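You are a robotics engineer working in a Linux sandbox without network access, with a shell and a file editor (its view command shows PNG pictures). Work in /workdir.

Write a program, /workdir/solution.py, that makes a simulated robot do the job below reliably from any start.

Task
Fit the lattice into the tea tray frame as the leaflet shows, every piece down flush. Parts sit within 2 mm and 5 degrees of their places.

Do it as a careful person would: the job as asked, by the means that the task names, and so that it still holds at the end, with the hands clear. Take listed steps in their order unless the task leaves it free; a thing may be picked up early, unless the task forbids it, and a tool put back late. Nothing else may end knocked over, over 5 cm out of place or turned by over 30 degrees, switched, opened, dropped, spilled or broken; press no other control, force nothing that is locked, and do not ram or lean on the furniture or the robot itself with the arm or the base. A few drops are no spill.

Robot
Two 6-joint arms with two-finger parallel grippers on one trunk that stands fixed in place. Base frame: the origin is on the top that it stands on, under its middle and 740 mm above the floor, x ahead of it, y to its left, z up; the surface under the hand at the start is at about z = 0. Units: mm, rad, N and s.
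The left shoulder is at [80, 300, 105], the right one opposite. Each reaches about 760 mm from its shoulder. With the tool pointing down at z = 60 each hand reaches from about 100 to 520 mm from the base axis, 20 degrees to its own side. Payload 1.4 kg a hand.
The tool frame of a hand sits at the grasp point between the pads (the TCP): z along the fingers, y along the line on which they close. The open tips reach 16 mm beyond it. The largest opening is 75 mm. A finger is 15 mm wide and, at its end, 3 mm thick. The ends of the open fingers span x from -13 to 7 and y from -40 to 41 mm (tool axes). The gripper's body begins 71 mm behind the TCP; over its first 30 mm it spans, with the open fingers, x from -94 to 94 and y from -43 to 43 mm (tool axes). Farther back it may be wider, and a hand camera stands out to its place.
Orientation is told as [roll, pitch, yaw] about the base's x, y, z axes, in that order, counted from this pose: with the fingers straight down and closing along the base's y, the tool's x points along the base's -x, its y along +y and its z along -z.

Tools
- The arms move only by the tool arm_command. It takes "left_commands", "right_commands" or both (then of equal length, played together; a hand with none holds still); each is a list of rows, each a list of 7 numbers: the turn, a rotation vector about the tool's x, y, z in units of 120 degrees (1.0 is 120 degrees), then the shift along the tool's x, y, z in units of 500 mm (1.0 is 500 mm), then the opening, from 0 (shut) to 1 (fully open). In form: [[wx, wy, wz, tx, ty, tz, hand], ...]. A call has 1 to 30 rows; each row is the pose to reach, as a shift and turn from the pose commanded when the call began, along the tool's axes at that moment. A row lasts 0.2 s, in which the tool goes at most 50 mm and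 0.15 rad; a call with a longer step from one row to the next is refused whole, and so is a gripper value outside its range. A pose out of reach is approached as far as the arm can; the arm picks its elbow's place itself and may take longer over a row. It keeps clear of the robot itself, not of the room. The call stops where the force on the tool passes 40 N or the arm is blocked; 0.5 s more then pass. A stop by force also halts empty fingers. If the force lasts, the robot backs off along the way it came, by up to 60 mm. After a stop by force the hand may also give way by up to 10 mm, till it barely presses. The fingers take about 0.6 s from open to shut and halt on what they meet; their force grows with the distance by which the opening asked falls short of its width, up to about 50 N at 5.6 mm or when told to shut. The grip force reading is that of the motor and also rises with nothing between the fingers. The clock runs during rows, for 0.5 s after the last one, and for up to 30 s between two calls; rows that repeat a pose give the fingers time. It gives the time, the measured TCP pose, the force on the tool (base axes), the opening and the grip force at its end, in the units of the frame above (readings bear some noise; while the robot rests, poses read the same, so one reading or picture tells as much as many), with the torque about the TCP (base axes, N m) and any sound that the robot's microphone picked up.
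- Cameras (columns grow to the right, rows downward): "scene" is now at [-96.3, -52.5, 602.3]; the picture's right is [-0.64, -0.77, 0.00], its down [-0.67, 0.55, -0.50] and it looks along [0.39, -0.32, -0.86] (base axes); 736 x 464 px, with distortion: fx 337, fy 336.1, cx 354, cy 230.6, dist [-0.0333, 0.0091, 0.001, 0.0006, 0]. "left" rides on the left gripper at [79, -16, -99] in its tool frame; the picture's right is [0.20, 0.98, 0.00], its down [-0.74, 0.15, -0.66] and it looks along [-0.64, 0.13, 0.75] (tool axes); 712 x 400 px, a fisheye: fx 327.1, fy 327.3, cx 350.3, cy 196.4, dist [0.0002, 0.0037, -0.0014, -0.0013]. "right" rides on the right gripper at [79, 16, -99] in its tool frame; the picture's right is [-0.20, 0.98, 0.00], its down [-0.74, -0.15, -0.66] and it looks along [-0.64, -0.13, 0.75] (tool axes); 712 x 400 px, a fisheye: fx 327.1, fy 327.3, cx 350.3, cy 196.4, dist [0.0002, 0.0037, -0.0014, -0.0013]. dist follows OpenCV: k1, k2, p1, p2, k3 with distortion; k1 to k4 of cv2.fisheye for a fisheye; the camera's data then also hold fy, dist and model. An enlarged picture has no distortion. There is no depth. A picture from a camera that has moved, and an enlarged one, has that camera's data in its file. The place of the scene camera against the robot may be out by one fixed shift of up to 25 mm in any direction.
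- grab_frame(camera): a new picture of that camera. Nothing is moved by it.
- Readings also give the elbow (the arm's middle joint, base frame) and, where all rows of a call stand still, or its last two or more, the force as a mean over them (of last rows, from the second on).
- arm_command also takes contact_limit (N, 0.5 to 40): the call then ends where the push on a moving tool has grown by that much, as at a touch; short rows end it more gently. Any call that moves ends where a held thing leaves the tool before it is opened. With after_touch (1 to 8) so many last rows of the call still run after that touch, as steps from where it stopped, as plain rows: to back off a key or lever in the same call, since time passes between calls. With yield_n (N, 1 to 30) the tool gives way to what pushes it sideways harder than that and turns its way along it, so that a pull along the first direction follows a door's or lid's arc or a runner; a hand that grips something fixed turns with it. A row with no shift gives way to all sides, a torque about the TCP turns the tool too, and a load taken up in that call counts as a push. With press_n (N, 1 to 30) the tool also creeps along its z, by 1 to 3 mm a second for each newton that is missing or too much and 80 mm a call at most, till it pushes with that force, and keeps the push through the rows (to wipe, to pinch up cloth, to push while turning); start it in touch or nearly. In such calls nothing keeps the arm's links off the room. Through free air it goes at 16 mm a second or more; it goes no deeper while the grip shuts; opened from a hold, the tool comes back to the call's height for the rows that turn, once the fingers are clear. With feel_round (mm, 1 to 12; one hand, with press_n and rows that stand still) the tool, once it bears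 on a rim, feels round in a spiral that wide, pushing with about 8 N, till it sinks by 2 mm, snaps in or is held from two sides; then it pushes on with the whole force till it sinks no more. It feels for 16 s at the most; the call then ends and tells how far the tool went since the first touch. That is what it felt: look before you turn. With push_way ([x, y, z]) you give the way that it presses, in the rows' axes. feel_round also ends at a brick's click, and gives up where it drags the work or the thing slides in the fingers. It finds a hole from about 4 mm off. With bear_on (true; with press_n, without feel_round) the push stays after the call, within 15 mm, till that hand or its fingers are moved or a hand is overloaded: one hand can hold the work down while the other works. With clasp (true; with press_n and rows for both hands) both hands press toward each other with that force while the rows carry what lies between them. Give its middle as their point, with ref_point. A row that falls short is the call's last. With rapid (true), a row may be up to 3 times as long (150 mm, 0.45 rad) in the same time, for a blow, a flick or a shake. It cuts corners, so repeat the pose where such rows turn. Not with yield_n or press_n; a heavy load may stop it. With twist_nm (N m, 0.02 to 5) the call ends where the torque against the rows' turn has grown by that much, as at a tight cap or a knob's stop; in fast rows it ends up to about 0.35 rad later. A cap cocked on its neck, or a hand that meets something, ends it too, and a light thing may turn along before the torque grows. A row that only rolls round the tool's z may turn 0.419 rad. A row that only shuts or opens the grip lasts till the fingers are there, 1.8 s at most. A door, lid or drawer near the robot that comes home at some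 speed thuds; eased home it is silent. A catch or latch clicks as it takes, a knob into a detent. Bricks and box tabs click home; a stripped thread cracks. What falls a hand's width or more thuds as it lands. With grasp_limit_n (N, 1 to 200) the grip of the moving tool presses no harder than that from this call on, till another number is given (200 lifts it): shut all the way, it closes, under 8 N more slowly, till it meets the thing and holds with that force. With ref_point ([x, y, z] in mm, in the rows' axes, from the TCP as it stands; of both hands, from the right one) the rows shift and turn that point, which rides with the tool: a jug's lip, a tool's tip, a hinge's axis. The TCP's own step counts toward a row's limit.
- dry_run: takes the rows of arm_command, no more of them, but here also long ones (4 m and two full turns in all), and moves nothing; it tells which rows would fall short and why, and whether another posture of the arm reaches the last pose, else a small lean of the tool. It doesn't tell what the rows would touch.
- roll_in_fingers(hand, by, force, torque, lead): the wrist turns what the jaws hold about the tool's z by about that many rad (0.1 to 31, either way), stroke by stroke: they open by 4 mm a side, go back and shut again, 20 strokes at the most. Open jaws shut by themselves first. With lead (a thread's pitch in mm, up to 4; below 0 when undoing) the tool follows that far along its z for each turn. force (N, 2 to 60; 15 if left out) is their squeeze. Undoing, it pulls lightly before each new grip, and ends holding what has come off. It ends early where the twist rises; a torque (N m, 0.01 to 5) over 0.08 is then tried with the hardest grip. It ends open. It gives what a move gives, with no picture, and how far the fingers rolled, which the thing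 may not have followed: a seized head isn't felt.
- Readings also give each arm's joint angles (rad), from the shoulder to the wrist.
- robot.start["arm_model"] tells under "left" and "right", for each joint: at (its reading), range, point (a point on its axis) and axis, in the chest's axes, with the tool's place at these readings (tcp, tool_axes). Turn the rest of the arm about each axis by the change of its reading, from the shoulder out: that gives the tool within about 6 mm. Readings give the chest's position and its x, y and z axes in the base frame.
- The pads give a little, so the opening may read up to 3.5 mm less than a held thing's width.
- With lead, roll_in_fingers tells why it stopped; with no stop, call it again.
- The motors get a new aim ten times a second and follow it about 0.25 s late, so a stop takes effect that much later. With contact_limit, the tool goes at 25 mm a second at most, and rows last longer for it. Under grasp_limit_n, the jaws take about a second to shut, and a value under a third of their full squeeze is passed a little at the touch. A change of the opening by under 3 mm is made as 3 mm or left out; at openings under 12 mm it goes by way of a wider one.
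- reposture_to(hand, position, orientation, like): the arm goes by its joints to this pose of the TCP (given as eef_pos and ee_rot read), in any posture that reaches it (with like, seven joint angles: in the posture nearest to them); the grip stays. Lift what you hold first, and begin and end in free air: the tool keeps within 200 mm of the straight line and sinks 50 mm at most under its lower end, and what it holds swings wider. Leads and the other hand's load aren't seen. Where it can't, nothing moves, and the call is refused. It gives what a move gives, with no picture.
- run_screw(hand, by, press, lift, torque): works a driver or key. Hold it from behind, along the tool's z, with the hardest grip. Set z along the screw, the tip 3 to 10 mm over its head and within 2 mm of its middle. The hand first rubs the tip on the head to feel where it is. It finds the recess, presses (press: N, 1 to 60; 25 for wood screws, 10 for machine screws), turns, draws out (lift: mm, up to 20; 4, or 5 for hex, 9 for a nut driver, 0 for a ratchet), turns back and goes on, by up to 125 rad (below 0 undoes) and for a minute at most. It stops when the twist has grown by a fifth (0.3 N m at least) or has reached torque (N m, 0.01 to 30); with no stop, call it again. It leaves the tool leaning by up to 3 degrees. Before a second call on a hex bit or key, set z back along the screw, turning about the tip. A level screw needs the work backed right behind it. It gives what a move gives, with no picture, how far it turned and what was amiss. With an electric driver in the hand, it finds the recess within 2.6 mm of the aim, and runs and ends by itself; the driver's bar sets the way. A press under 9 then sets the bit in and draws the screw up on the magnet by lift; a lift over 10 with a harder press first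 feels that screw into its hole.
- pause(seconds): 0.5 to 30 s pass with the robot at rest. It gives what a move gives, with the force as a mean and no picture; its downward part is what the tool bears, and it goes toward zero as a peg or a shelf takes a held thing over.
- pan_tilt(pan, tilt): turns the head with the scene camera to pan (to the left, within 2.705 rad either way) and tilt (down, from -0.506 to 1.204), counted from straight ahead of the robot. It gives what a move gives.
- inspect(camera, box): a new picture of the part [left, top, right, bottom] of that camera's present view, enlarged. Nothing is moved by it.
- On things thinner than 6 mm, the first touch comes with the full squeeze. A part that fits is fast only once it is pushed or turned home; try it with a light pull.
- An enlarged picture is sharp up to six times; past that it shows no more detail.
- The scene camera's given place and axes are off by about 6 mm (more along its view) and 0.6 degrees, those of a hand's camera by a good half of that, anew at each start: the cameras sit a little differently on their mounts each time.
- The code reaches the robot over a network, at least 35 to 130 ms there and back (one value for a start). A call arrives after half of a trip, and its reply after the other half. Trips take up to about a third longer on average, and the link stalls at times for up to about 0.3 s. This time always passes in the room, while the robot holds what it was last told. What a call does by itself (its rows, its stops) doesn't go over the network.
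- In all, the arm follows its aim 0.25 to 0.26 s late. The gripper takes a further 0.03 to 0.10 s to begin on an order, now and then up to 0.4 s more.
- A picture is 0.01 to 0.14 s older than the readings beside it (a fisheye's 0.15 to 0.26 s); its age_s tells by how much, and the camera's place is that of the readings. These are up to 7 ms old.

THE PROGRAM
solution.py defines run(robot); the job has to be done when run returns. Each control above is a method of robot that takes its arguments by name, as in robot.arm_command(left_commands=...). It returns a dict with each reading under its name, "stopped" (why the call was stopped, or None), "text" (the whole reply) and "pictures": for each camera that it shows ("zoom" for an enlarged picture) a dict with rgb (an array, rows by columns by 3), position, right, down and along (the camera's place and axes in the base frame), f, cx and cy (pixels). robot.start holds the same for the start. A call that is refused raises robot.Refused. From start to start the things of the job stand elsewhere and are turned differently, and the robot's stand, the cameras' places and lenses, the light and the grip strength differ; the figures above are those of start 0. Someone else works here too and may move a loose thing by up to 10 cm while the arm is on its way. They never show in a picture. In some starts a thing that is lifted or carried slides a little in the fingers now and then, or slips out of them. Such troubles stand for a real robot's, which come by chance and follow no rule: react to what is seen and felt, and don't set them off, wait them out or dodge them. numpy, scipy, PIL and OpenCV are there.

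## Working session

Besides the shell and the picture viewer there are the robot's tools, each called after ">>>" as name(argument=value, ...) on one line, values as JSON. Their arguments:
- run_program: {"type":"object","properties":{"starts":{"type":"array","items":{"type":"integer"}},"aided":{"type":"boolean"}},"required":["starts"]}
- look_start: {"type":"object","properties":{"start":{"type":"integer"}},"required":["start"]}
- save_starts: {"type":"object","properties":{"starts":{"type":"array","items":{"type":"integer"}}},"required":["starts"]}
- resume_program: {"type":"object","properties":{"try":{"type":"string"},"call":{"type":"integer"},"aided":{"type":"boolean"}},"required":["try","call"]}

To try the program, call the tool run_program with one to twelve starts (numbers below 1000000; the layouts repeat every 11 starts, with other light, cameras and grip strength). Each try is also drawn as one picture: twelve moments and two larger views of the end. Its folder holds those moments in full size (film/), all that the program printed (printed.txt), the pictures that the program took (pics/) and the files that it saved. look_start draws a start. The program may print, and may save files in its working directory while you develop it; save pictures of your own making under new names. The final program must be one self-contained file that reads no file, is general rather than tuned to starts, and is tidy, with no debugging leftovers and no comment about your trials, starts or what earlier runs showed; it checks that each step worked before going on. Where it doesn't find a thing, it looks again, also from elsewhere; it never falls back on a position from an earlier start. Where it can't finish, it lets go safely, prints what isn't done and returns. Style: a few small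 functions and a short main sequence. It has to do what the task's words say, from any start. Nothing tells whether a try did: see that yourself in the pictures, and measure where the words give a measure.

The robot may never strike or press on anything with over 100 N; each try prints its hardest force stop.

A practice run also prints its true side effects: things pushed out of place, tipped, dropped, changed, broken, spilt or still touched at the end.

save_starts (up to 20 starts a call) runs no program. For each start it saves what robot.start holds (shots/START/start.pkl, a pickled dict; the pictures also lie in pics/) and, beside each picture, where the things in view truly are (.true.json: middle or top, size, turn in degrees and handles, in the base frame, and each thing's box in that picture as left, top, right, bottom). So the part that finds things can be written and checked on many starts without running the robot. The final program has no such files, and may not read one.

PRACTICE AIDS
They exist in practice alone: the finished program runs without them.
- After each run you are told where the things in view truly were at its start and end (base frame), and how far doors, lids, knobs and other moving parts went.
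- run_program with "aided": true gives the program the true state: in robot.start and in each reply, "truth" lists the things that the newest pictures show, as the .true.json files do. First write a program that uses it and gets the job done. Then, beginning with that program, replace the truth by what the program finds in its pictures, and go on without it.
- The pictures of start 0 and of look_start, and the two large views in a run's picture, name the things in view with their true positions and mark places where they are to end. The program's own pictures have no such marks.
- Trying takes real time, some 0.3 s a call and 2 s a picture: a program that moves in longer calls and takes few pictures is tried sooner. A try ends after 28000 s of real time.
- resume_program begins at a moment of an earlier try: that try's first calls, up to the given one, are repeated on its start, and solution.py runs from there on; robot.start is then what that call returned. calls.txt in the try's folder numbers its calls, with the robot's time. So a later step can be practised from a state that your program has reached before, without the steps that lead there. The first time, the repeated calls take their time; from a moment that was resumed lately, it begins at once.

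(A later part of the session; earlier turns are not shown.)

```bash
cd /workdir/dev && cat p1_geom.py p2_view.py p3_arm.py
```

```text
"""Fits the lattice into the tea tray frame: maple strips, padauk strips, far diagonals, near diagonals.

Lengths are in mm and angles in rad. A pose is a 4 x 4 matrix. A piece's x runs along it and its z is up when it stands.
"""
from itertools import product

import cv2
import numpy as np
from scipy.optimize import least_squares
from scipy.spatial import ConvexHull
from scipy.spatial.transform import Rotation

BOARD = 9.0                                  # top of the job board above the table
OUTER, INNER, RIM = 113.5, 97.5, 23.0        # the frame: half widths and height
SLOT_DEPTH, SLOT_WIDTH, PITCH = 6.0, 9.6, 51.0
WIDTH, HEIGHT = 9.0, 18.0                    # section of every piece
LENGTH = {"maple": 206.0, "padauk": 206.0, "walnut": 58.2}
HALF = {kind: np.array([size - 4 * (kind == "walnut"), WIDTH, HEIGHT]) / 2 for kind, size in LENGTH.items()}
OPEN, TIP = 75.0, 16.0                       # widest grip; fingertips beyond the TCP
DOWN = np.diag([-1.0, 1.0, -1.0, 1.0])       # the tool with its fingers straight down
DEG = np.pi / 180


# ---------------------------------------------------------------- poses and shapes

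def pose(shift=(0, 0, 0), turn=(0, 0, 0)):
    T = np.eye(4)
    T[:3, :3], T[:3, 3] = Rotation.from_rotvec(turn).as_matrix(), shift
    return T


def six(T):
    """Shift and rotation vector of a pose."""
    return np.r_[T[:3, 3], Rotation.from_matrix(T[:3, :3]).as_rotvec()]


def unsix(x):
    return pose(x[:3], x[3:6])


inv = np.linalg.inv


def apply(T, points):
    return np.asarray(points, float) @ T[:3, :3].T + T[:3, 3]


def unit(v):
    return v / (np.linalg.norm(v, axis=-1, keepdims=True) + 1e-12)


def heading(T):
    return np.arctan2(T[1, 0], T[0, 0])


def carry_over(T):
    """Takes a small motion told in a frame to the same motion told in the frame's parent."""
    R, A = T[:3, :3], np.zeros((6, 6))
    A[:3, :3] = A[3:, 3:] = R
    A[:3, 3:] = np.cross(T[:3, 3], R.T).T
    return A


def spread(*sigmas):
    """Covariance of a pose from three shifts (mm) and three turns (degrees)."""
    return np.diag((np.array(sigmas) * [1, 1, 1, DEG, DEG, DEG]) ** 2)


def hull(points):
    """The half spaces of a convex solid."""
    return np.unique(ConvexHull(points).equations.round(6), axis=0)


def corners(low, high):
    return np.array([[x, y, z] for x in (low[0], high[0]) for y in (low[1], high[1]) for z in (low[2], high[2])], float)


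def ring(points):
    return list(zip(points, np.roll(points, -1, axis=0)))


class Shape:
    """Points along a thing's edges with their directions, and the convex solids that it is made of."""

    def __init__(self, edges, solids, step=1.5):
        self.edges, points, along = edges, [], []
        for a, b in edges:
            size = np.linalg.norm(np.subtract(b, a))
            if size > 3:
                f = np.linspace(1.2 / size, 1 - 1.2 / size, max(3, min(int(size / step), 60)))
                points.append(np.outer(1 - f, a) + np.outer(f, b))
                along.append(np.tile(unit(np.subtract(b, a)), (len(f), 1)))
        self.points, self.along = np.vstack(points), np.vstack(along)
        self.corners = np.vstack(solids)
        self.solids = [hull(s) for s in solids]


def strip_shape(notch_side):
    """A strip with its three notches in the top (1) or the bottom (-1)."""
    end, w, h, gap, bevel = LENGTH["maple"] / 2, WIDTH / 2, HEIGHT / 2, SLOT_WIDTH / 2, 0.8
    stops = [-end] + [k * PITCH + s * gap for k in (-1, 0, 1) for s in (-1, 1)] + [end]
    side = [(end, bevel - h), (end - bevel, -h), (bevel - end, -h), (-end, bevel - h)]
    solids = [corners((-end, -w, -h), (end, w, 0))]
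    for a, b in zip(stops[::2], stops[1::2]):
        side += [(a, 0)] * (a > -end) + [(a, h - bevel), (a + bevel, h), (b - bevel, h), (b, h - bevel)] + [(b, 0)] * (b < end)
        solids.append(corners((a, -w, -1), (b, w, h)))
    flip = np.array([1, 1, notch_side])
    left, right = (np.array([(x, y, z) for x, z in side]) * flip for y in (w, -w))
    across = [(a, b) for a, b in zip(left, right) if abs(a[2]) < h]
    return Shape(ring(left) + ring(right) + across, [s * flip for s in solids])


def diagonal_shape():
    """A bar with pointed ends, bevelled round its top and bottom."""
    def outline(inset, z):
        end, w = LENGTH["walnut"] / 2 - inset * np.sqrt(2), WIDTH / 2 - inset
        return np.array([(end, 0, z), (end - w, w, z), (w - end, w, z), (-end, 0, z), (w - end, -w, z), (end - w, -w, z)])
    h = HEIGHT / 2
    top, bottom = outline(0, h - 1), outline(0, 1 - h)
    return Shape(ring(top) + ring(bottom) + list(zip(top, bottom)),
                 [np.vstack([top, bottom, outline(1, h), outline(1, -h)])], step=1.0)


def frame_shape(strips=()):
    """The edges in the plane of the frame's top, which holds its origin, with strips at these poses in it."""
    gap, edges, walls = SLOT_WIDTH / 2, [], []
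    stops = [-INNER] + [k * PITCH + s * gap for k in (-1, 0, 1) for s in (-1, 1)] + [INNER]
    spans = list(zip(stops[::2], stops[1::2]))
    for quarter in range(4):
        Q = pose(turn=(0, 0, quarter * np.pi / 2))
        side = [[(OUTER, -OUTER, 0), (OUTER, OUTER, 0)]] + [[(INNER, a, 0), (INNER, b, 0)] for a, b in spans]
        for y in (-PITCH, 0, PITCH):
            if not any(abs(apply(inv(T) @ Q, (INNER, y, 0))[1]) < 1 for T in strips):
                slot = [(INNER + x, y + s * gap, 0) for x, s in ((0, -1), (SLOT_DEPTH, -1), (SLOT_DEPTH, 1), (0, 1))]
                side += list(zip(slot, slot[1:]))
        edges += list(apply(Q, side))
        walls.append(apply(Q, corners((INNER + SLOT_DEPTH, -OUTER, -RIM), (OUTER, OUTER, 0))))
    for T in strips:
        edges += list(apply(T, [[(x, s * WIDTH / 2, HEIGHT / 2) for x in span] for span in spans for s in (-1, 1)]))
    return Shape(edges, walls, step=2.5)


SHAPES = {"maple": strip_shape(1), "padauk": strip_shape(-1), "walnut": diagonal_shape(), "frame": frame_shape()}
DIAGONAL_TOP = Shape([(a, b) for a, b in SHAPES["walnut"].edges if min(a[2], b[2]) > 0], [SHAPES["walnut"].corners])


FINGER = [(TIP, -7, 3), (0, -15, 6.5), (-10, -25, 9), (-40, -60, 21), (-62, -92, 24)]    # z, rear edge's x, thickness


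def gripper_parts(opening):
    """Corner points of the convex parts of the fingers and the gripper's body, in the tool's frame."""
    parts = [corners((-94, -46, -110), (12, 46, -62))]
    for side in (-1, 1):
        cuts = [[(x, side * (opening / 2 + y), z) for x in (rear, 6 - z / 16) for y in (0, thick)]
                for z, rear, thick in FINGER]
        parts += [np.array(a + b) for a, b in zip(cuts, cuts[1:])]
    return parts


def gripper_skin(opening):
    """Points on those faces of the gripper and its camera that may touch something, in the tool's frame."""
    z = np.array([16, 14, 12, 9, 6, 3, 0, -4, -8, -14, -20, -28, -36, -45, -54, -62])
    rear, thick = (np.interp(-z, [-cut[0] for cut in FINGER], [cut[k] for cut in FINGER]) for k in (1, 2))
    fingers = [np.c_[rear + f * (6 - z / 16 - rear), side * (opening / 2 + outer * thick), z]
               for f, side, outer in product(np.linspace(0, 1, 5), (-1, 1), (0, 1))]
    body = list(product(np.linspace(-94, 12, 9), np.linspace(-46, 46, 9), [-66]))
    return np.vstack(fingers + [body, corners((62, 0, -114), (94, 32, -84))])


def hidden(points, eye, solids, margin=0.0):
    """Which of the points cannot be seen from the eye; the solids are grown by the margin."""
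    blocked = np.zeros(len(points), bool)
    for planes in solids:
        start = planes[:, :3] @ eye + planes[:, 3] - margin
        rate = (points - eye) @ planes[:, :3].T
        t = -start / np.where(abs(rate) < 1e-9, 1e-9, rate)
        enter = np.where(rate <= -1e-9, t, 0).max(1)
        leave = np.where(rate > -1e-9, t, 1).min(1)
        blocked |= enter < np.minimum(leave, 1)
    return blocked


def box_faces(half, spacing):
    """Points spread over a box's faces, and the outward area that each of them stands for."""
    points, areas = [], []
    for axis in range(3):
        long, short = sorted({0, 1, 2} - {axis}, key=lambda k: -half[k])
        area = 4 * half[long] * half[short]
        k = np.arange(int(area / spacing ** 2) + 4)
        for side in (-1, 1):
            face = np.full((len(k), 3), float(side))
            face[:, long], face[:, short] = (2 * k + 1) / len(k) - 1, 2 * ((k * 0.618034 + 0.31) % 1) - 1
            points.append(face * half)
            areas.append(np.tile(np.eye(3)[axis] * side * area / len(k), (len(k), 1)))
    return np.vstack(points), np.vstack(areas)


class Block:
    """An upright box that stands on the table."""

    def __init__(self, T, half_length, half_width, top):
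        self.T, self.half, self.top = pose((*T[:2, 3], 0), (0, 0, heading(T))), np.array([half_length, half_width]), top

    def own(self, points):
        return (points[..., :2] - self.T[:2, 3]) @ self.T[:2, :2]

    def beyond(self, points):
        """How far points lie outside the block, seen from above."""
        return (abs(self.own(points)) - self.half).max(-1)


class Piece:
    """A piece that is not fitted yet, with the views that show it where it is."""

    def __init__(self, kind, T, views=()):
        self.kind, self.T, self.views = kind, T, list(views)

    def unrolled(self):
        """Its pose turned about its length till z is as high as can be, and its width and height in that pose."""
        across = unit(np.cross((0, 0, 1), self.T[:3, 0]))
        T = self.T.copy()
        T[:3, 1], T[:3, 2] = across, np.cross(T[:3, 0], across)
        return (T, *np.ptp(apply(inv(T) @ self.T, SHAPES[self.kind].corners), axis=0)[1:])

    def upright(self):
        return abs(self.T[2, 1]) < 0.3

    def block(self):
        level = pose(self.T[:3, 3], (0, 0, heading(self.T)))
        x, y, z = apply(inv(level) @ self.T, SHAPES[self.kind].corners).max(0)
        return Block(level, x, y, self.T[2, 3] + z)


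# ---------------------------------------------------------------- pictures

class View:
    """A picture with its camera; `told` is the camera's pose as the robot tells it."""

    def __init__(self, picture):
        self.rgb = np.asarray(picture["rgb"], np.float32)
        self.model, self.dist = picture.get("model"), np.asarray(picture.get("dist", np.zeros(5)), float)
        self.focal = np.array([picture["f"], picture.get("fy", picture["f"])])
        self.middle = np.array([picture["cx"], picture["cy"]])
        self.told = np.eye(4)
        axes = np.c_[picture["right"], picture["down"], picture["along"]]
        self.told[:3, :3], self.told[:3, 3] = Rotation.from_matrix(axes).as_matrix(), picture["position"]
        self.camera = self.told
        self.covers = []                     # (pose in the camera's frame, solids) of what stands in the way
        r, g, b = np.moveaxis(cv2.GaussianBlur(self.rgb, (0, 0), 0.6), 2, 0)
        self.tones = np.dstack([(r + g + b) / 3, r - g, g - b])

    def pixels(self, points):
        """Where points of the camera's frame show."""
        x, y, z = np.moveaxis(points, -1, 0)
        k = self.dist
        if self.model == "fisheye":
            r = np.hypot(x, y) + 1e-9
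            angle = np.arctan2(r, z)
            scale = angle * np.polyval([k[3], k[2], k[1], k[0], 1], angle ** 2) / r
            x, y = x * scale, y * scale
        else:
            x, y = x / np.maximum(z, 1), y / np.maximum(z, 1)
            r2 = np.minimum(x * x + y * y, 2.5)
            scale = np.polyval([k[4], k[1], k[0], 1], r2)
            x, y = (x * scale + 2 * k[2] * x * y + k[3] * (r2 + 2 * x * x),
                    y * scale + 2 * k[3] * x * y + k[2] * (r2 + 2 * y * y))
        return np.stack([x, y], -1) * self.focal + self.middle

    def rays(self, pixels):
        """Unit directions, in the camera's frame, of pixels."""
        flat = ((np.asarray(pixels, float) - self.middle) / self.focal).reshape(-1, 1, 2)
        undo = cv2.fisheye.undistortPoints if self.model == "fisheye" else cv2.undistortPoints
        flat = undo(flat, np.eye(3), self.dist).reshape(-1, 2)
        return unit(np.c_[flat, np.ones(len(flat))])

    def inside(self, pixels, margin=3):
        size = np.array(self.rgb.shape[1::-1])
        ok = ((pixels >= margin) & (pixels <= size - 1 - margin)).all(-1)
        if self.model == "fisheye":
            ok &= np.linalg.norm(pixels - self.middle, axis=-1) < 0.48 * size[0] - margin
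        return ok

    def shows(self, points):
        """Which points of the camera's frame lie in the picture with nothing known in front of them."""
        ok = self.inside(self.pixels(points)) & (points[:, 2] > 10)
        for T, solids, margin in self.covers:
            back = inv(T)
            ok[ok] = ~hidden(apply(back, points[ok]), back[:3, 3], solids, margin)
        return ok


def sample(image, pixels):
    return cv2.remap(image, pixels.astype(np.float32), None, cv2.INTER_LINEAR, borderMode=cv2.BORDER_REPLICATE)


def edge_profiles(view, shape, T, reach, step):
    """For a shape's edge points in sight: how their pixels move with its pose, and the contrast across each edge."""
    points = apply(T, shape.points)
    ok = view.shows(points)
    ok[ok] = ~hidden(shape.points[ok], inv(T)[:3, 3], shape.solids, -0.12)
    if ok.sum() < 12:
        return None
    own, points = shape.points[ok], points[ok]
    at = view.pixels(points)
    slope = np.stack([view.pixels(points + 0.01 * axis) - at for axis in T[:3, :3].T], -1) / 0.01
    along = unit(np.einsum("nij,nj->ni", slope, shape.along[ok]))
    across = np.c_[-along[:, 1], along[:, 0]]
    gain = np.einsum("ni,nij->nj", across, slope)
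    offsets = np.arange(-reach - 1, reach + 1.01, step)
    line = at[:, None] + offsets[None, :, None] * across[:, None]
    tones = sum(sample(view.tones, line + k * along[:, None]) for k in (-1.2, 0, 1.2)) / 3
    k = int(round(1 / step))
    contrast = np.linalg.norm(tones[:, 2 * k:] - tones[:, :-2 * k], axis=-1) * view.inside(line[:, k:-k], 1)
    return np.c_[gain, np.cross(own, gain)], offsets[k:-k], contrast, ok


def search_edges(view, shape, T, guess, cov, rng):
    """The pose near T, within the doubt about the guess, that lays the most edge points on edges."""
    root = np.linalg.cholesky(cov)
    found = edge_profiles(view, shape, T, 70, 1.0)
    if found is None:
        return T
    keep = rng.permutation(len(found[0]))[:350]
    J, offsets, contrast = found[0][keep] @ root, found[1], found[2][keep]
    worth = np.minimum(contrast / 25, 1).astype(np.float32)
    here = np.linalg.solve(root, six(inv(guess) @ T))
    tries = np.vstack([np.zeros(6), rng.normal(size=(2500, 6)) * 1.2 - here])
    rows = np.arange(len(J))
    blur = max(1.0, np.sqrt(np.median((J ** 2).sum(1))) / 3)
    for _ in range(14):
        grown = cv2.dilate(worth, np.ones((1, 2 * int(blur / 2) + 1)))
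        soft = cv2.GaussianBlur(grown, (0, 0), blur / 2 + 0.3, sigmaY=0.01)
        at = np.clip(np.rint(tries @ J.T - offsets[0]), 0, len(offsets) - 1).astype(int)
        score = soft[rows, at].mean(1) - 0.003 * ((tries + here) ** 2).sum(1)
        best = tries[np.argsort(-score)[:60]]
        shake = np.linalg.cholesky(inv(np.eye(6) + J.T @ J / (len(J) * blur ** 2)))
        tries = np.vstack([best, np.repeat(best, 12, 0) + rng.normal(size=(720, 6)) @ shake.T * 0.7])
        blur = max(1.0, blur * 0.8)
    return T @ unsix(root @ best[0])


class Fit:
    """A shape's pose in a camera's frame, its covariance, and the share of its edge points that lie on edges."""

    def __init__(self, T, cov, share=0.0, count=0):
        self.T, self.cov, self.share, self.count = T, cov, share, count


def fit_edges(view, shape, guess, cov, searches=1):
    """Fits a shape to the picture, from a guess of its pose in the camera's frame with that covariance."""
    T, rng, prior = guess, np.random.default_rng(0), inv(cov)
    for _ in range(searches):
        T = search_edges(view, shape, T, guess, cov, rng)
    for reach in (4, 3, 2, 2):
        found = edge_profiles(view, shape, T, reach + 2, 0.25)
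        if found is None:
            return Fit(guess, cov)
        J, offsets, contrast, _ = found
        peak = np.pad((contrast[:, 1:-1] >= contrast[:, :-2]) & (contrast[:, 1:-1] > contrast[:, 2:]), ((0, 0), (1, 1)))
        rated = peak * contrast * np.exp(-0.5 * (offsets / reach) ** 2) * (abs(offsets) <= reach + 1)
        best = rated.argmax(1)
        strength = (peak * contrast)[np.arange(len(J)), best]
        near = np.exp(-0.5 * (offsets - offsets[best, None]) ** 2 / 0.8 ** 2) * contrast ** 2 + 1e-9
        seen = near @ offsets / near.sum(1)
        trust = np.clip((strength - 4) / 14, 0, 1)
        here, x = six(inv(guess) @ T), np.zeros(6)
        for _ in range(5):
            weight = trust / (1 + ((seen - J @ x) / (0.2 * reach)) ** 2) ** 2
            info = prior + (J.T * weight) @ J
            x = np.linalg.solve(info, J.T @ (weight * seen) - prior @ here)
        T = T @ unsix(x)
    on_edge = (abs(seen - J @ x) < 1.0) & (strength > 7)
    return Fit(T, inv(info), on_edge.mean(), len(J))


# ---------------------------------------------------------------- the arm

def between(A, B, f):
    T = A @ pose(turn=f * six(inv(A) @ B)[3:])
    T[:3, 3] = A[:3, 3] + f * (B[:3, 3] - A[:3, 3])
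    return T


def lifted(T, by):
    return pose((0, 0, by)) @ T


def tool_at(place, yaw, pitch=0.0):
    """The tool pointing down; a pitch above zero raises the camera's side."""
    return pose(place, (0, 0, yaw)) @ DOWN @ pose(turn=(0, pitch, 0))


def leant(T, foot, degrees):
    """T turned about its own place so that fingers that point down come to point away from the arm's foot."""
    x, y = unit(T[:2, 3] - foot)
    return pose(T[:3, 3], np.array([y, -x, 0]) * degrees * DEG) @ pose(-T[:3, 3]) @ T


class Arm:
    """The right arm. Its poses are true ones: the readings are corrected by the errors that calibrate() finds."""

    SAFE = 85.0                              # height of the TCP from which a held piece clears everything
    # joint offsets (6), sag of the joints (4), height and lean of the stand (3), place of the camera on the hand (6)
    DOUBT = np.r_[np.full(6, 2.5 * DEG), np.full(4, 1.2 * DEG), 3, DEG, DEG, np.full(3, 4.0), np.full(3, 0.4 * DEG)]

    def __init__(self, robot):
        self.robot, self.state = robot, robot.start
        model, used = robot.start["arm_model"]["right"], [0, 1, 3, 4, 5, 6]
        self.used, self.zero, self.range = used, np.array(model["at"])[used], np.array(model["range"])[used]
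        self.axes = unit(np.array(model["axis"])[used])
        self.pivots = np.array(model["point"])[used] + robot.start["chest position"]
        self.base = self.pivots[0, :2]
        self.home = self.told()
        self.mount = inv(self.home) @ View(robot.start["pictures"]["right"]).told
        self.errors = np.zeros(len(self.DOUBT))
        self.aim, self.opening = self.home, OPEN

    # kinematics

    def told(self):
        turn = Rotation.from_euler("xyz", self.state["right_ee_rot"]).as_rotvec()
        return pose(self.state["right_eef_pos"], turn) @ DOWN

    def joints(self):
        return np.array(self.state["right_joint angles"])[self.used]

    def width(self):
        return self.state["right_grip_width"]

    def chain(self, q):
        """The tool's pose at these joint angles, and each joint's axis and pivot."""
        R, p, axes, pivots = np.eye(3), np.zeros(3), [], []
        for turn, axis, pivot in zip(Rotation.from_rotvec(self.axes * (q - self.zero)[:, None]).as_matrix(), self.axes, self.pivots):
            axes.append(R @ axis)
            pivots.append(R @ pivot + p)
            R = R @ turn
            p = pivots[-1] - R @ pivot
        return np.block([[R, p[:, None]], [np.eye(4)[3:]]]) @ self.home, np.array(axes), np.array(pivots)

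    def true_pose(self, q, errors):
        T, axes, pivots = self.chain(q)
        levers = (np.cross(apply(T, (-30, 0, -80)) - pivots, (0, 0, -1)) * axes).sum(1) / 300
        bent = q + errors[:6] + np.r_[0, errors[6:10], 0] * levers
        return pose((0, 0, errors[10]), (errors[11], errors[12], 0)) @ self.chain(bent)[0]

    def remainder(self):
        """What the pose reading has beyond the rounded joint readings."""
        return inv(self.chain(self.joints())[0]) @ self.told()

    def hand(self):
        return self.true_pose(self.joints(), self.errors) @ self.remainder()

    def camera_on_hand(self, errors=None):
        return unsix((self.errors if errors is None else errors)[13:]) @ self.mount

    def solve(self, target):
        """Joint angles that bring the tool to the target, and how far they stay inside their ranges."""
        out = apply(target, (-44, 0, -120))[:2] - self.base
        bearing, yaw = np.arctan2(out[1], out[0]), np.arctan2(-target[0, 1], target[1, 1])
        q = np.array([bearing, 0.3, 1.6, 1.2, np.pi / 2, (bearing - yaw + np.pi) % (2 * np.pi) - np.pi])
        for _ in range(25):
            T, (_, axes, pivots) = self.true_pose(q, self.errors), self.chain(q)
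            miss = np.r_[(target - T)[:3, 3] / 200, six(target @ inv(T))[3:]]
            if abs(miss).max() < 1e-4:
                return q, min((q - self.range[:, 0]).min(), (self.range[:, 1] - q).min())
            J = np.c_[np.cross(axes, T[:3, 3] - pivots) / 200, axes].T
            step = np.linalg.solve(J.T @ J + 1e-4 * np.eye(6), J.T @ miss)
            q = q + step * min(1, 0.5 / abs(step).max())
        return q, -1.0

    def reading_for(self, target):
        rest = self.remainder()
        return self.chain(self.solve(target @ inv(rest))[0])[0] @ rest

    # moves

    def rows(self, readings):
        steps = [six(inv(self.aim) @ T) for T in readings]
        return [[*(x[3:] / (120 * DEG)).tolist(), *(x[:3] / 500).tolist(), float(self.opening / OPEN)] for x in steps]

    def play(self, readings, stride=40.0, hold=0, **options):
        """Leads the aim through these readings, at most a stride a row. Tells whether nothing stopped it."""
        path, last = [], self.aim
        for T in readings:
            x = six(inv(last) @ T)
            n = int(max(np.linalg.norm(x[:3]) / stride, np.linalg.norm(x[3:]) / 0.13)) + 1
            path += [between(last, T, (k + 1) / n) for k in range(n)]
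            last = T
        path += [last] * hold
        for part in np.array_split(np.array(path), (len(path) - 1) // 22 + 1):
            self.state = self.robot.arm_command(right_commands=self.rows(part), **options)
            self.aim = part[-1]
            if self.state["stopped"] or "right hand out of reach" in self.state["text"]:
                self.aim = self.told()
                return False
        return True

    def lead(self, *targets, **options):
        """Leads the aim through these poses, whatever the tool touches and however far it trails."""
        return self.play([self.reading_for(T) for T in targets], **options)

    def settle(self, target, within=0.8, tries=3, stride=40.0):
        """Goes straight to a pose in free air and corrects what the soft joints leave short."""
        for _ in range(tries):
            miss = six(inv(self.hand()) @ target)
            if np.linalg.norm(miss[:3]) < within and np.linalg.norm(miss[3:]) < within / 100:
                break
            self.aim = self.told()
            if not self.lead(target, stride=stride, hold=1):
                return False
        return True

    def grip(self, opening, **options):
        self.opening = float(np.clip(opening, 0, OPEN))
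        self.play([self.aim], hold=2, **options)

    def eased(self, T):
        """T with the fingers turned away from the arm's foot, as far as the wrist needs it to get there."""
        return next((L for L in (leant(T, self.base, lean) for lean in range(0, 25, 3)) if self.solve(L)[1] > 0.06), T)

    def rise(self, by):
        self.aim = self.told()
        self.lead(self.eased(lifted(self.hand(), by)), stride=8)

    def way_out(self, T):
        """Poses that lead from T up to the safe height and to an easy distance from the arm's foot."""
        out = T[:2, 3] - self.base
        radius = np.linalg.norm(out)
        clear = pose((*unit(out) * (np.clip(radius, 215, 410) - radius), max(0, self.SAFE - T[2, 3]))) @ T
        return [self.eased(lifted(T, self.SAFE - 15 - T[2, 3])) if T[2, 3] < self.SAFE - 15 else T, self.eased(clear)]

    def route(self, target):
        """Readings that lead up, round the arm's foot and down to the target."""
        leave, arrive = self.way_out(self.hand()), self.way_out(target)[::-1]
        (qa, _), (qb, _) = self.solve(leave[-1]), self.solve(arrive[0])
        path = [self.reading_for(T) for T in leave + arrive + [target]]
        n = int(abs(qb - qa).max() / 0.11) + 1
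        across = [self.chain(qa + (qb - qa) * k / n)[0] for k in range(1, n)]
        for k, T in enumerate(across, 1):
            T[2, 3] = np.interp(k, (0, n), (path[1][2, 3], path[2][2, 3]))
        near = np.linalg.norm((target - self.hand())[:2, 3]) < 70 and np.linalg.norm(six(inv(self.hand()) @ target)[3:]) < 0.5
        path = path[:1] + path[3:] if near else path[:2] + across + path[2:]
        return [T for T, before in zip(path, [self.told()] + path) if abs(T - before).max() > 0.02] or path[-1:]

    def travel(self, target, within=1.5):
        self.aim = self.told()
        return self.play(self.route(target), hold=1) and self.settle(target, within, tries=2)

    def reaches(self, *targets):
        """Whether the arm can come in to the first of these poses and go on through the others."""
        if any(self.solve(T)[1] < 0.03 for T in targets):
            return False
        if min(np.linalg.norm(T[:2, 3] - self.base) for T in targets) > 260:
            return True
        path = self.route(targets[0]) + [self.reading_for(T) for T in targets[1:]]
        nearer = [pose((*unit(self.base - T[:2, 3]) * 7, 0)) @ T for T in path[:-8][::len(path) // 20 + 1] + path[-8:]]
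        self.aim = self.told()
        return "every row is in reach" in self.robot.dry_run(right_commands=self.rows(nearer))["text"]

    # the hand's camera

    def look(self):
        view = View(self.robot.grab_frame(camera="right")["pictures"]["right"])
        view.joints, view.rest, view.opening = self.joints(), self.remainder(), self.width()
        return self.place_view(view)

    def place_view(self, view):
        """Gives a view its true camera pose and the fingers that stand in it."""
        on_hand = self.camera_on_hand()
        view.camera = self.true_pose(view.joints, self.errors) @ view.rest @ on_hand
        view.hand = inv(on_hand)
        view.covers = [(view.hand, [hull(p) for p in gripper_parts(view.opening + 1)], 1.2 if self.errors.any() else 6),
                       (inv(view.camera) @ pose((*self.base, 0)), [hull(corners((-45, -45, 0), (45, 45, 220)))], 0)]
        return view

    def calibrate(self, sightings, tips, frame):
        """Finds the arm's errors and the frame's pose from fits of the frame and the fingertips' place in the camera."""
        def frame_at(x):
            return pose((x[-3], x[-2], BOARD + RIM), (0, 0, x[-1]))

        def misses(x):
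            on_hand = self.camera_on_hand(x[:-3])
            out = [x[:-3] / self.DOUBT]
            if tips is not None:
                out.append((apply(on_hand, tips) - FINGERTIPS) / 0.3)
            for view, fit in sightings:
                hand = self.true_pose(view.joints, x[:-3]) @ view.rest
                A = carry_over(inv(frame) @ hand)
                root = np.linalg.cholesky(fit.cov + A @ spread(0.5, 0.5, 0.5, 0.2, 0.2, 0.2) @ A.T)
                out.append(np.linalg.solve(root, six(inv(hand @ on_hand @ fit.T) @ frame_at(x))))
            return np.concatenate(out)

        start = np.r_[self.errors, frame[:2, 3], heading(frame)]
        x = least_squares(misses, start, x_scale=np.r_[self.DOUBT, 5, 5, DEG], loss="soft_l1", f_scale=2, max_nfev=40).x
        self.errors = x[:-3]
        return frame_at(x)


FINGERTIPS = np.array([4.5, 0, 15.4])        # midway between the fingers' corners nearest to the camera, in the tool's frame
TIP_SPAN = 3.4                               # how much farther apart than the pads those corners are


def fingertips(view):
    """Midway between the fingers' front corners, in the camera's frame, from a picture with a pale ground behind them."""
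    half, found = (view.opening + TIP_SPAN) / 2, []
    for side in (-1, 1):
        at, ahead = view.pixels(apply(view.hand, FINGERTIPS + [(0, side * half, 0), (0, side * half, 1)]))
        grid = at + np.stack(np.meshgrid(*[np.arange(-28, 28, 0.25)] * 2), -1)
        red = sample(view.rgb, grid)[..., 0]
        low, high = np.percentile(red, (2, 60))
        count, labels, stats, _ = cv2.connectedComponentsWithStats((red < (low + high) / 2).astype(np.uint8))
        if count < 2 or high < 1.6 * low:
            return None
        finger = grid[labels == 1 + stats[1:, cv2.CC_STAT_AREA].argmax()]
        reach = finger @ unit(ahead - at)
        end = finger[reach > reach.max() - 1.5].mean(0)
        found.append(view.rays([end])[0])
    apart = view.hand[:3, 1] * 2 * half
    depths, miss = np.linalg.lstsq(np.c_[-found[0], found[1]], apart, rcond=None)[:2]
    middle = depths @ np.array(found) / 2
    return middle if miss[0] < 4 and np.linalg.norm(middle - apply(view.hand, FINGERTIPS)) < 14 else None
```

```bash
cd /workdir/dev && cat p4_find.py p5_plan.py
```

```text
# ---------------------------------------------------------------- finding things by their colours

# Each surface's colour in the shade and in full light, as logs of (lightness, red / green, green / blue),
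# and the scatter of the two ratios about the line between them.
COLOURS = {"board": ((3.00, -0.07, -0.07), (4.90, -0.04, -0.015), (0.035, 0.028)),
           "table": ((5.05, 0.10, 0.02), (5.55, 0.03, 0.005), (0.035, 0.018)),
           "frame": ((3.64, 0.50, 0.59), (5.41, 0.12, 0.25), (0.045, 0.040)),
           "maple": ((4.25, 0.16, 0.17), (5.55, 0.04, 0.038), (0.030, 0.020)),
           "padauk": ((3.58, 0.92, 0.26), (4.95, 0.58, 0.17), (0.070, 0.055)),
           "walnut": ((2.90, 0.47, 0.20), (4.90, 0.19, 0.09), (0.056, 0.040))}
CELL = 2.0                                   # of the maps of the table


def likeness(colours, cast):
    """How well colours go with each of the surfaces, under a cast that fades in bright places."""
    colours, out = colours - cast * np.clip(3.35 - colours[..., :1] / 2, 0.5, 1), []
    for line in COLOURS.values():
        dark, bright, scatter = map(np.float32, line)
        span = bright - dark
        f = np.clip((colours[..., :1] - dark[0]) / span[0], 0, 1)
        miss = (colours - dark - f * span) / np.float32([0.08, *scatter])
        out.append((1 + (miss * miss).sum(-1) / 6) ** -4 / (scatter.prod() * span[0]))
    return np.stack(out, -1)


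def paint(view, board):
    """Gives a view each pixel's share of each surface, with none where the robot or the lens's rim is."""
    logs, size = cv2.GaussianBlur(np.log(view.rgb + 12), (0, 0), 0.8), view.rgb.shape[1::-1]
    colours = np.dstack([logs.mean(2), logs[..., 0] - logs[..., 1], logs[..., 1] - logs[..., 2]])
    grid = np.stack(np.meshgrid(*[np.arange(2, n, 4) for n in size]), -1)
    rays = view.rays(grid.reshape(-1, 2))
    free, down = view.shows(rays * 400).reshape(grid.shape[:2]), (rays @ view.camera[:3, :3].T).reshape(*grid.shape[:2], 3)
    some, common = colours[2::4, 2::4][free & (down[..., 2] < -0.7)][::7], weights(board=1, table=1, frame=0.5, rest=0.05)
    casts = np.float32([(0, u, v) for u in np.arange(-0.08, 0.09, 0.02) for v in np.arange(-0.1, 0.11, 0.01)])
    like = likeness(colours, max(casts, key=lambda c: np.log(likeness(some, c) @ common + 0.3).sum() - len(some) * 20 * (c @ c)))
    if board:
        ground = view.camera[:3, 3] + down * (BOARD - view.camera[2, 3]) / np.minimum(down[..., 2:], -0.01)
        like[..., list(COLOURS).index("table")] *= cv2.resize(np.float32(board.beyond(ground) > -3), size)
    view.seen = np.float32(cv2.erode(cv2.resize(np.uint8(free), size), np.ones((5, 5))))
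    view.surfaces = like / like.sum(-1, keepdims=True) * view.seen[..., None]
    return view


def weights(**by_surface):
    return np.float32([by_surface.get(name, by_surface.get("rest", 0)) for name in COLOURS])


def plan_of(views, grid, height):
    """Each surface's share among the views that look at the grid's points at this height."""
    points, total = np.dstack([grid, np.full(grid.shape[:2], height)]), 0
    for view in views:
        own = apply(inv(view.camera), points)
        nearness = (250 / np.linalg.norm(own, axis=-1)) ** 3
        total = total + sample(view.surfaces, view.pixels(own)) * nearness[..., None].astype(np.float32)
    return total / (total.sum(-1, keepdims=True) + 0.15)


def match_bars(image, length, width, yaws):
    """For each cell of a map, the best contrast of a bar of this size with its sides and ends, and that bar's yaw."""
    reach = int(np.hypot(length, width) / 2 / CELL) + 12
    x, y = np.meshgrid(*[np.arange(-reach, reach + 1) * CELL] * 2)
    found = []
    for yaw in yaws:
        past_end = abs(x * np.cos(yaw) + y * np.sin(yaw)) - length / 2
        past_side = abs(y * np.cos(yaw) - x * np.sin(yaw)) - width / 2
        parts = [(past_end < 0) & (past_side < 0), (past_end < 0) & (abs(past_side - 11) < 4), (abs(past_end - 14) < 7) & (past_side < 0)]
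        kernel = sum(weight * part / part.sum() for weight, part in zip((1, -0.7, -1), parts))
        found.append(cv2.filter2D(image, -1, kernel, borderType=cv2.BORDER_REPLICATE))
    return np.max(found, 0), np.asarray(yaws)[np.argmax(found, 0)]


def find_frames(views, grid):
    """Rough poses of squares of wood as large as the frame, the likeliest first."""
    wood = plan_of(views, grid, BOARD + RIM / 2) @ weights(frame=1, maple=0.5, padauk=0.5, walnut=0.5)
    contrast, yaws = match_bars(wood, 2 * OUTER, 2 * OUTER, np.arange(-45, 45, 2) * DEG)
    while contrast.max() > 0.35:
        at = np.unravel_index(contrast.argmax(), contrast.shape)
        yield pose((*grid[at], BOARD + RIM), (0, 0, yaws[at]))
        contrast[np.linalg.norm(grid - grid[at], axis=-1) < OUTER] = 0


def find_board(views, grid):
    """The job board as a block: a dark sheet with a narrow pale border."""
    dark = np.uint8(plan_of(views, grid, BOARD) @ weights(board=1, frame=1) > 0.5)
    dark = cv2.morphologyEx(cv2.morphologyEx(dark, cv2.MORPH_OPEN, np.ones((3, 3))), cv2.MORPH_CLOSE, np.ones((11, 11)))
    _, labels, stats, _ = cv2.connectedComponentsWithStats(dark)
    middle, size, turn = cv2.minAreaRect(np.float32(grid[labels == 1 + stats[1:, cv2.CC_STAT_AREA].argmax()]))
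    quarters = round(turn / 90)
    return Block(pose((*middle, 0), (0, 0, (turn - 90 * quarters) * DEG)), *np.roll(size, quarters) / 2 + 3.5, BOARD)


def outline_sums(views, images, kind, poses):
    """For each of a piece's poses, the sum of the images over its outline in the views, in units of solid angle."""
    points, areas = map(np.float32, box_faces(HALF[kind], 4.5 if kind == "walnut" else 6.0))
    total = 0
    for view, image in zip(views, images):
        own = np.float32(inv(view.camera) @ poses)
        turn = own[:, :3, :3].transpose(0, 2, 1)
        at = points @ turn + own[:, None, :3, 3]
        angle = np.maximum(-(at * (areas @ turn)).sum(-1), 0) / (at * at).sum(-1) ** 1.5
        total = total + (sample(image, view.pixels(at)) * angle).sum(1)
    return total


def climb(rate, sigmas):
    """The place near zero where a function of many places at once is highest, and its value there."""
    rng, middle, root = np.random.default_rng(0), np.zeros(len(sigmas)), np.diag(sigmas)
    for _ in range(10):
        tries = middle + rng.normal(size=(140, len(sigmas))) @ root.T
        best = tries[np.argsort(-rate(tries))[:22]]
        middle, root = best.mean(0), np.linalg.cholesky(np.cov(best.T) + 0.2 * root @ root.T)
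    return middle, rate(middle[None])[0]


def colour_share(views, kind, T):
    """How much of a piece's outline in the views has its colour."""
    own = outline_sums(views, [v.surfaces @ weights(**{kind: 1}) for v in views], kind, T[None])[0]
    return own / (outline_sums(views, [v.seen for v in views], kind, T[None])[0] + 1e-3)


def fit_outline(views, kind, guess, bench):
    """The pose near the guess at which a piece covers the most of its own colour.

    Outside the frame, a piece likely rests on the table or the board, level and on one of its faces.
    """
    sights = np.array([outline_sums([v], [v.seen], kind, guess[None])[0] for v in views])
    views, sight = [views[k] for k in np.argsort(-sights)[:7]], np.sort(sights)[-7:].sum() + 1e-4
    evidence = [v.surfaces @ weights(**{kind: 1}, board=-1, table=-1 + 0.7 * (kind == "maple"), rest=-0.4) for v in views]
    sigmas = np.array([5, 4, 4, 4 / LENGTH[kind] + DEG, 4 / LENGTH[kind] + DEG])
    skin, slope, outside = box_faces(HALF[kind] - 0.3, 5.0)[0], -np.arcsin(guess[2, 0]), not bench.in_frame(guess)

    def poses(x, roll):
        T = np.tile(np.eye(4), (len(x), 1, 1))
        T[:, :3, :3] = Rotation.from_euler("xyz", np.c_[np.full(len(x), roll), x[:, 3:] + (slope, 0)]).as_matrix()
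        T[:, :3, 3] = x[:, :3]
        return pose(guess[:3, 3], (0, 0, heading(guess))) @ T

    def rate(x, roll, rarity):
        T = poses(x, roll)
        points = skin @ T[:, :3, :3].transpose(0, 2, 1) + T[:, None, :3, 3]
        gap = (points[..., 2] - BOARD * (bench.board.beyond(points) < -1)).min(1)
        odd = 0.025 * np.clip(abs(gap), 0, 6) + 0.6 * np.clip(abs(T[:, 2, 0]), 0, 0.07)
        return outline_sums(views, evidence, kind, T) / sight - rarity - odd * outside - 0.002 * ((x / sigmas) ** 2).sum(1)

    rolls = {0: 0, 90: 0.02, 45: 0.1, 135: 0.1} if kind == "walnut" else {0: 0, 90: 0.1}
    fits = [(*climb(lambda x: rate(x, roll * DEG, rarity), sigmas), roll) for roll, rarity in rolls.items()]
    x, _, roll = max(fits, key=lambda fit: fit[1])
    return poses(x[None], roll * DEG)[0]


def find_pieces(views, grid, bench, kind, count):
    """Up to so many loose pieces of a kind, the plainest first."""
    board, seated = bench.board, bench.poses(kind)
    heights = BOARD + (RIM - 2) * (Block(bench.frame, OUTER, OUTER, 0).beyond(grid) < 0)
    plan = plan_of(views, grid, heights) @ weights(**{kind: 1})
    contrast, yaws = match_bars(plan, LENGTH[kind], WIDTH + 2, np.arange(0, np.pi, 7 / LENGTH[kind]))
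    contrast *= np.where(abs(board.own(grid)[..., 1]) > board.half[1] + 45, 0.5, 1)
    found = []

    def strike(T, reach):
        contrast[(Block(T, LENGTH[kind] / 2, 0, 0).beyond(grid) < reach) & (abs(np.sin(yaws - heading(T))) < 0.3)] = 0

    for T in seated:
        strike(T, 16)
    for _ in range(count + 12):
        if len(found) == count or contrast.max() < 0.27:
            break
        at = np.unravel_index(contrast.argmax(), contrast.shape)
        guess = pose((*grid[at], heights[at]), (0, 0, yaws[at]))
        T = fit_outline(views, kind, guess, bench)
        apart = [abs(apply(inv(T), S[:3, 3]) / (HALF[kind] + 3)).max() for S in seated + [p.T for p in found]]
        if colour_share(views, kind, T) > 0.55 and min(apart, default=2) > 1:
            found.append(Piece(kind, T, views))
        strike(guess, 11)
    return found


def strip_heights(view, kind, seat):
    """How far a strip's ends stand above its seat, told by where its colour ends on the side away from the camera."""
    f, heights = np.linspace(0.1, 0.9, 50), np.arange(-7, 30, 0.5)
    far = -np.sign((inv(seat) @ view.camera)[1, 3]) * WIDTH / 2
    points = np.stack(np.broadcast_arrays((2 * f[:, None] - 1) * HALF[kind][0], far, HEIGHT / 2 + heights), -1)
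    colour = sample(view.surfaces @ weights(**{kind: 1}, rest=-1), view.pixels(apply(inv(view.camera) @ seat, points)))
    ends = np.array(list(product(range(len(heights)), repeat=2)))
    lines = np.rint(ends @ [1 - f, f]).astype(int)
    return heights[ends[colour.cumsum(1)[np.arange(len(f)), lines].sum(1).argmax()]]


def diagonal_heights(view, seat):
    """How far a diagonal's ends stand above its seat, told by the edges of its top; None if they are not there."""
    own = inv(view.camera) @ seat
    fit = fit_edges(view, DIAGONAL_TOP, own, spread(0.6, 0.35, 2.5, 1, 3.5, 0.5))
    return apply(inv(own) @ fit.T, np.outer((-1, 1), HALF["walnut"] * (1, 0, 0)))[:, 2] if fit.share > 0.55 else None


# ---------------------------------------------------------------- where the hand can go

class Bench:
    """What stands on the table: the board, the frame with the pieces seated in it, and the loose pieces."""

    def __init__(self, foot):
        self.foot, self.board, self.frame = foot, None, None
        self.seated, self.loose = [], []     # (kind, place in the frame); pieces

    def poses(self, *kinds):
        return [self.frame @ place for kind, place in self.seated if kind in kinds]

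    def frame_shape(self):
        return frame_shape([place for kind, place in self.seated if kind != "walnut"])

    def in_frame(self, T):
        return Block(self.frame, OUTER, OUTER, 0).beyond(T[:3, 3]) < 0

    def things(self, but=None):
        """Blocks for the frame and the pieces."""
        top, wall = self.frame[2, 3], pose(((OUTER + INNER) / 2, 0, 0))
        return ([Block(self.frame, OUTER, OUTER, top - HEIGHT)]
                + [Block(self.frame @ pose(turn=(0, 0, k * np.pi / 2)) @ wall, (OUTER - INNER) / 2, OUTER, top) for k in range(4)]
                + [Block(self.frame @ place, *HALF[kind][:2], top) for kind, place in self.seated]
                + [piece.block() for piece in self.loose if piece is not but])

    def blocks(self, piece):
        """All that the hand must miss at this piece. Other people's things may lie behind the board and past its ends."""
        (x, y), board = self.board.half, self.board.T
        fences = [Block(board @ pose((x + 225, 0, 0)), 200, 2 * y, 60), Block(board @ pose((x + 275, 0, 0)), 200, 2 * y, 400),
                  Block(board @ pose((0, y + 245, 0)), 2 * x, 200, 35), Block(board @ pose((0, -y - 245, 0)), 2 * x, 200, 35)]
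        blocks = ([self.board, Block(pose((*self.foot, 0)), 40, 108, 8)] + self.things(piece)
                  + [fence for fence in fences if fence.beyond(piece.T[:3, 3]) > 12])
        return [block for block in blocks if block.beyond(piece.T[:3, 3]) < 220]


def room(points, blocks):
    """How far the points could move sideways before they meet a block; below zero if they are in one or in the table."""
    if points[:, 2].min() < 0.3:
        return -1.0
    return min(block.beyond(points[points[:, 2] < block.top + 0.3]).min(initial=50) for block in blocks)


def pointing(T, turn, pitch=0, shift=(0, 0, 0)):
    """The tool with its fingertips at T, turned about T's z, shifted, and pointing against that z but for a pitch in degrees."""
    return T @ pose(turn=(0, 0, turn)) @ tool_at(shift, 0, pitch * DEG) @ pose((0, 0, -TIP))


class Grasp:
    """A way to set the fingers at a piece: about its sides, about its ends, or on its top to drag it along."""

    def __init__(self, way, tool, opening, gap, cost, drag=np.zeros(3)):
        self.way, self.tool, self.opening, self.gap, self.cost, self.drag = way, tool, opening, gap, cost, drag

    def rate(self, blocks):
        """Adds to the cost what tightness is worth, and tells whether the hand has room at all."""
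        points = apply(self.tool, gripper_skin(self.opening))
        free = min(self.gap, *(room(points + f * self.drag, blocks) for f in np.linspace(0, 1, 1 + 6 * self.drag.any())))
        self.cost += 20 / max(free, 0.1)
        return free > 1

    def hover(self, arm, piece):
        """A pose above it from which the camera sees the whole piece past the open fingers."""
        def raised(T):
            return lifted(T, max(piece.block().top + 22, 46) - apply(T, gripper_skin(OPEN))[:, 2].min())
        ahead = apply(inv(raised(self.tool)) @ piece.T, SHAPES[piece.kind].corners)[:, 0].max()
        return raised(arm.eased(raised(self.tool @ pose((max(ahead - 50, -20), 0, 0)))))


def side_grasps(piece):
    """Groups of grasps about a piece's sides; those of a group differ only in depth and opening.

    Fingers that come askew turn a diagonal straight as they shut.
    """
    T, width, height = piece.unrolled()
    strip, upright = piece.kind != "walnut", piece.upright()
    offsets = {25.5: 0, -25.5: 2, 76.5: 20, -76.5: 20} if strip else {0: 0, 14: 14, -14: 14}
    depths = {10: 0, 7: 3} if upright else {height - 2: 0, height - 4: 3}
    for way, pitch, skew, offset in product((1, -1), (0, -8, 15, -15, 30, -30), (0,) if strip else (0, 0.3, -0.3, 0.6, -0.6), offsets):
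        cost = 20 * (not upright) + offsets[offset] + (pitch / 7) ** 2 + 30 * abs(skew)
        tool = pointing(T @ pose((-way * offset, 0, height / 2)), np.arccos(way) + skew, pitch)
        span = width / np.cos(skew) + 24 * np.tan(abs(skew))
        yield [Grasp("sides", pose(-depth * T[:3, 2]) @ tool, span + 2 * gap, gap, cost + depths[depth])
               for depth, gap in product(depths, (9, 6, 4, 2.5))]


def end_grasps(piece):
    """Grasps about a diagonal's ends. From the steepest, a turn of the hand stands a lying one up."""
    T, _, height = piece.unrolled()
    for turn, pitch in product((np.pi / 2, -np.pi / 2), (39, 0, 15, -15, 30, -30)):
        cost = 0 if pitch == 39 and not piece.upright() else 24 + abs(pitch) / 5
        tool = pointing(T, turn, pitch, (1.5 * (pitch == 39), 0, 0))
        lowest = apply(inv(T) @ tool, gripper_skin(OPEN))[:, 2].min()
        yield [Grasp("ends", pose(T[:3, 2] * (rise - height / 2 - lowest)) @ tool, LENGTH["walnut"] + 2 * gap, gap, cost + rise)
               for rise, gap in product((1.2, 2.4), (8, 5))]


def drags(piece, bench):
    """Ways to drag a diagonal under the shut fingertips to where the arm reaches more easily."""
    T, _, height = piece.unrolled()
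    skin, blocks = apply(lifted(piece.T, 2.5), box_faces(HALF[piece.kind], 5)[0]), bench.blocks(piece)
    top = apply(T, (0, 0, height / 2))
    for angle, length in product(heading(bench.board.T) + np.arange(8) * np.pi / 4, (45, 90)):
        drag = length * np.array([np.cos(angle), np.sin(angle), 0])
        before, after = (abs(np.linalg.norm((T[:3, 3] + f * drag)[:2] - bench.foot) - 330) for f in (0, 1))
        if after < before and all(room(skin + f * drag, blocks) > -2 for f in np.linspace(0, 1, 10)):
            for yaw, lean in product(np.arange(12) * np.pi / 6, (0, 15, 30)):
                tool = leant(tool_at(top, yaw), bench.foot, -lean)
                tip = min(apply(tool, gripper_skin(0)), key=lambda point: point[2]) if lean else apply(tool, (0, 0, TIP))
                yield [Grasp("drag", pose(top - tip) @ tool, 0, 6, 150 + lean / 5 + (after - before) / 2, drag)]


def plan_grasp(arm, bench, piece):
    """The cheapest grasp that has room and is in reach, or None."""
    groups, blocks = list(side_grasps(piece)), bench.blocks(piece)
    if piece.kind == "walnut":
        groups += [*end_grasps(piece), *drags(piece, bench)]
    groups = [[grasp for grasp in group if grasp.rate(blocks)] for group in groups]
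    for grasp in sorted((min(group, key=lambda g: g.cost) for group in groups if group), key=lambda g: g.cost):
        path = [pose(f * grasp.drag) @ grasp.tool for f in np.linspace(0, 1, 1 + 2 * grasp.drag.any())]
        if arm.reaches(grasp.hover(arm, piece), arm.eased(lifted(grasp.tool, 30)), *path):
            return grasp
    return None


def free_spots(bench, kind, height):
    """Points at this height over the board, first those with room for a piece, near the frame and in easy reach."""
    spots = apply(bench.board.T, [(x, y, height) for x, y in product(*[np.arange(70 - h, h - 69, 20) for h in bench.board.half])])
    free = np.min([block.beyond(spots) for block in bench.things()], axis=0).clip(None, LENGTH[kind] / 2 + 35)
    from_foot, from_frame = (np.linalg.norm(spots[:, :2] - at, axis=1) for at in (bench.foot, bench.frame[:2, 3]))
    return spots[np.argsort(abs(from_foot - 330) / 4 + from_frame / 20 - free)[:40]]


def plan_rest(arm, bench, held):
    """The tool's pose that sets the held piece on a free part of the board: upright if the hand can turn so far."""
    pitches = np.arange(-45, 42) * DEG
    ups = abs(np.array([(tool_at((0, 0, 0), 0, pitch) @ held.T)[2, 1:3] for pitch in pitches]))
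    face = int(ups[:, 1].max() > np.cos(16 * DEG))
    pitch = pitches[(ups[:, face] - 1e-4 * abs(pitches)).argmax()]
    own = tool_at((0, 0, 0), 0, pitch) @ held.T
    height = BOARD + own[2, 3] - apply(own, SHAPES[held.kind].corners)[:, 2].min()
    for spot, turn, flip in product(free_spots(bench, held.kind, height), np.array([0, 30, -30, 60, -60, 90]) * DEG, (0, np.pi)):
        out = spot[:2] - bench.foot
        tool = tool_at((0, 0, 0), np.arctan2(out[1], out[0]) + turn + flip - heading(own), pitch)
        tool = pose(spot - (tool @ held.T)[:3, 3]) @ tool
        piece = Piece(held.kind, tool @ held.T)
        blocks, skin = bench.blocks(piece)[1:], apply(piece.T, box_faces(HALF[held.kind], 6)[0])
        if (bench.board.beyond(skin).max() < -5 and room(skin, blocks) > 18
                and room(lifted(tool, 3)[:3, 3] + gripper_skin(OPEN) @ tool[:3, :3].T, blocks) > 8 and arm.reaches(lifted(tool, 25), tool)):
            return tool
    return None
```

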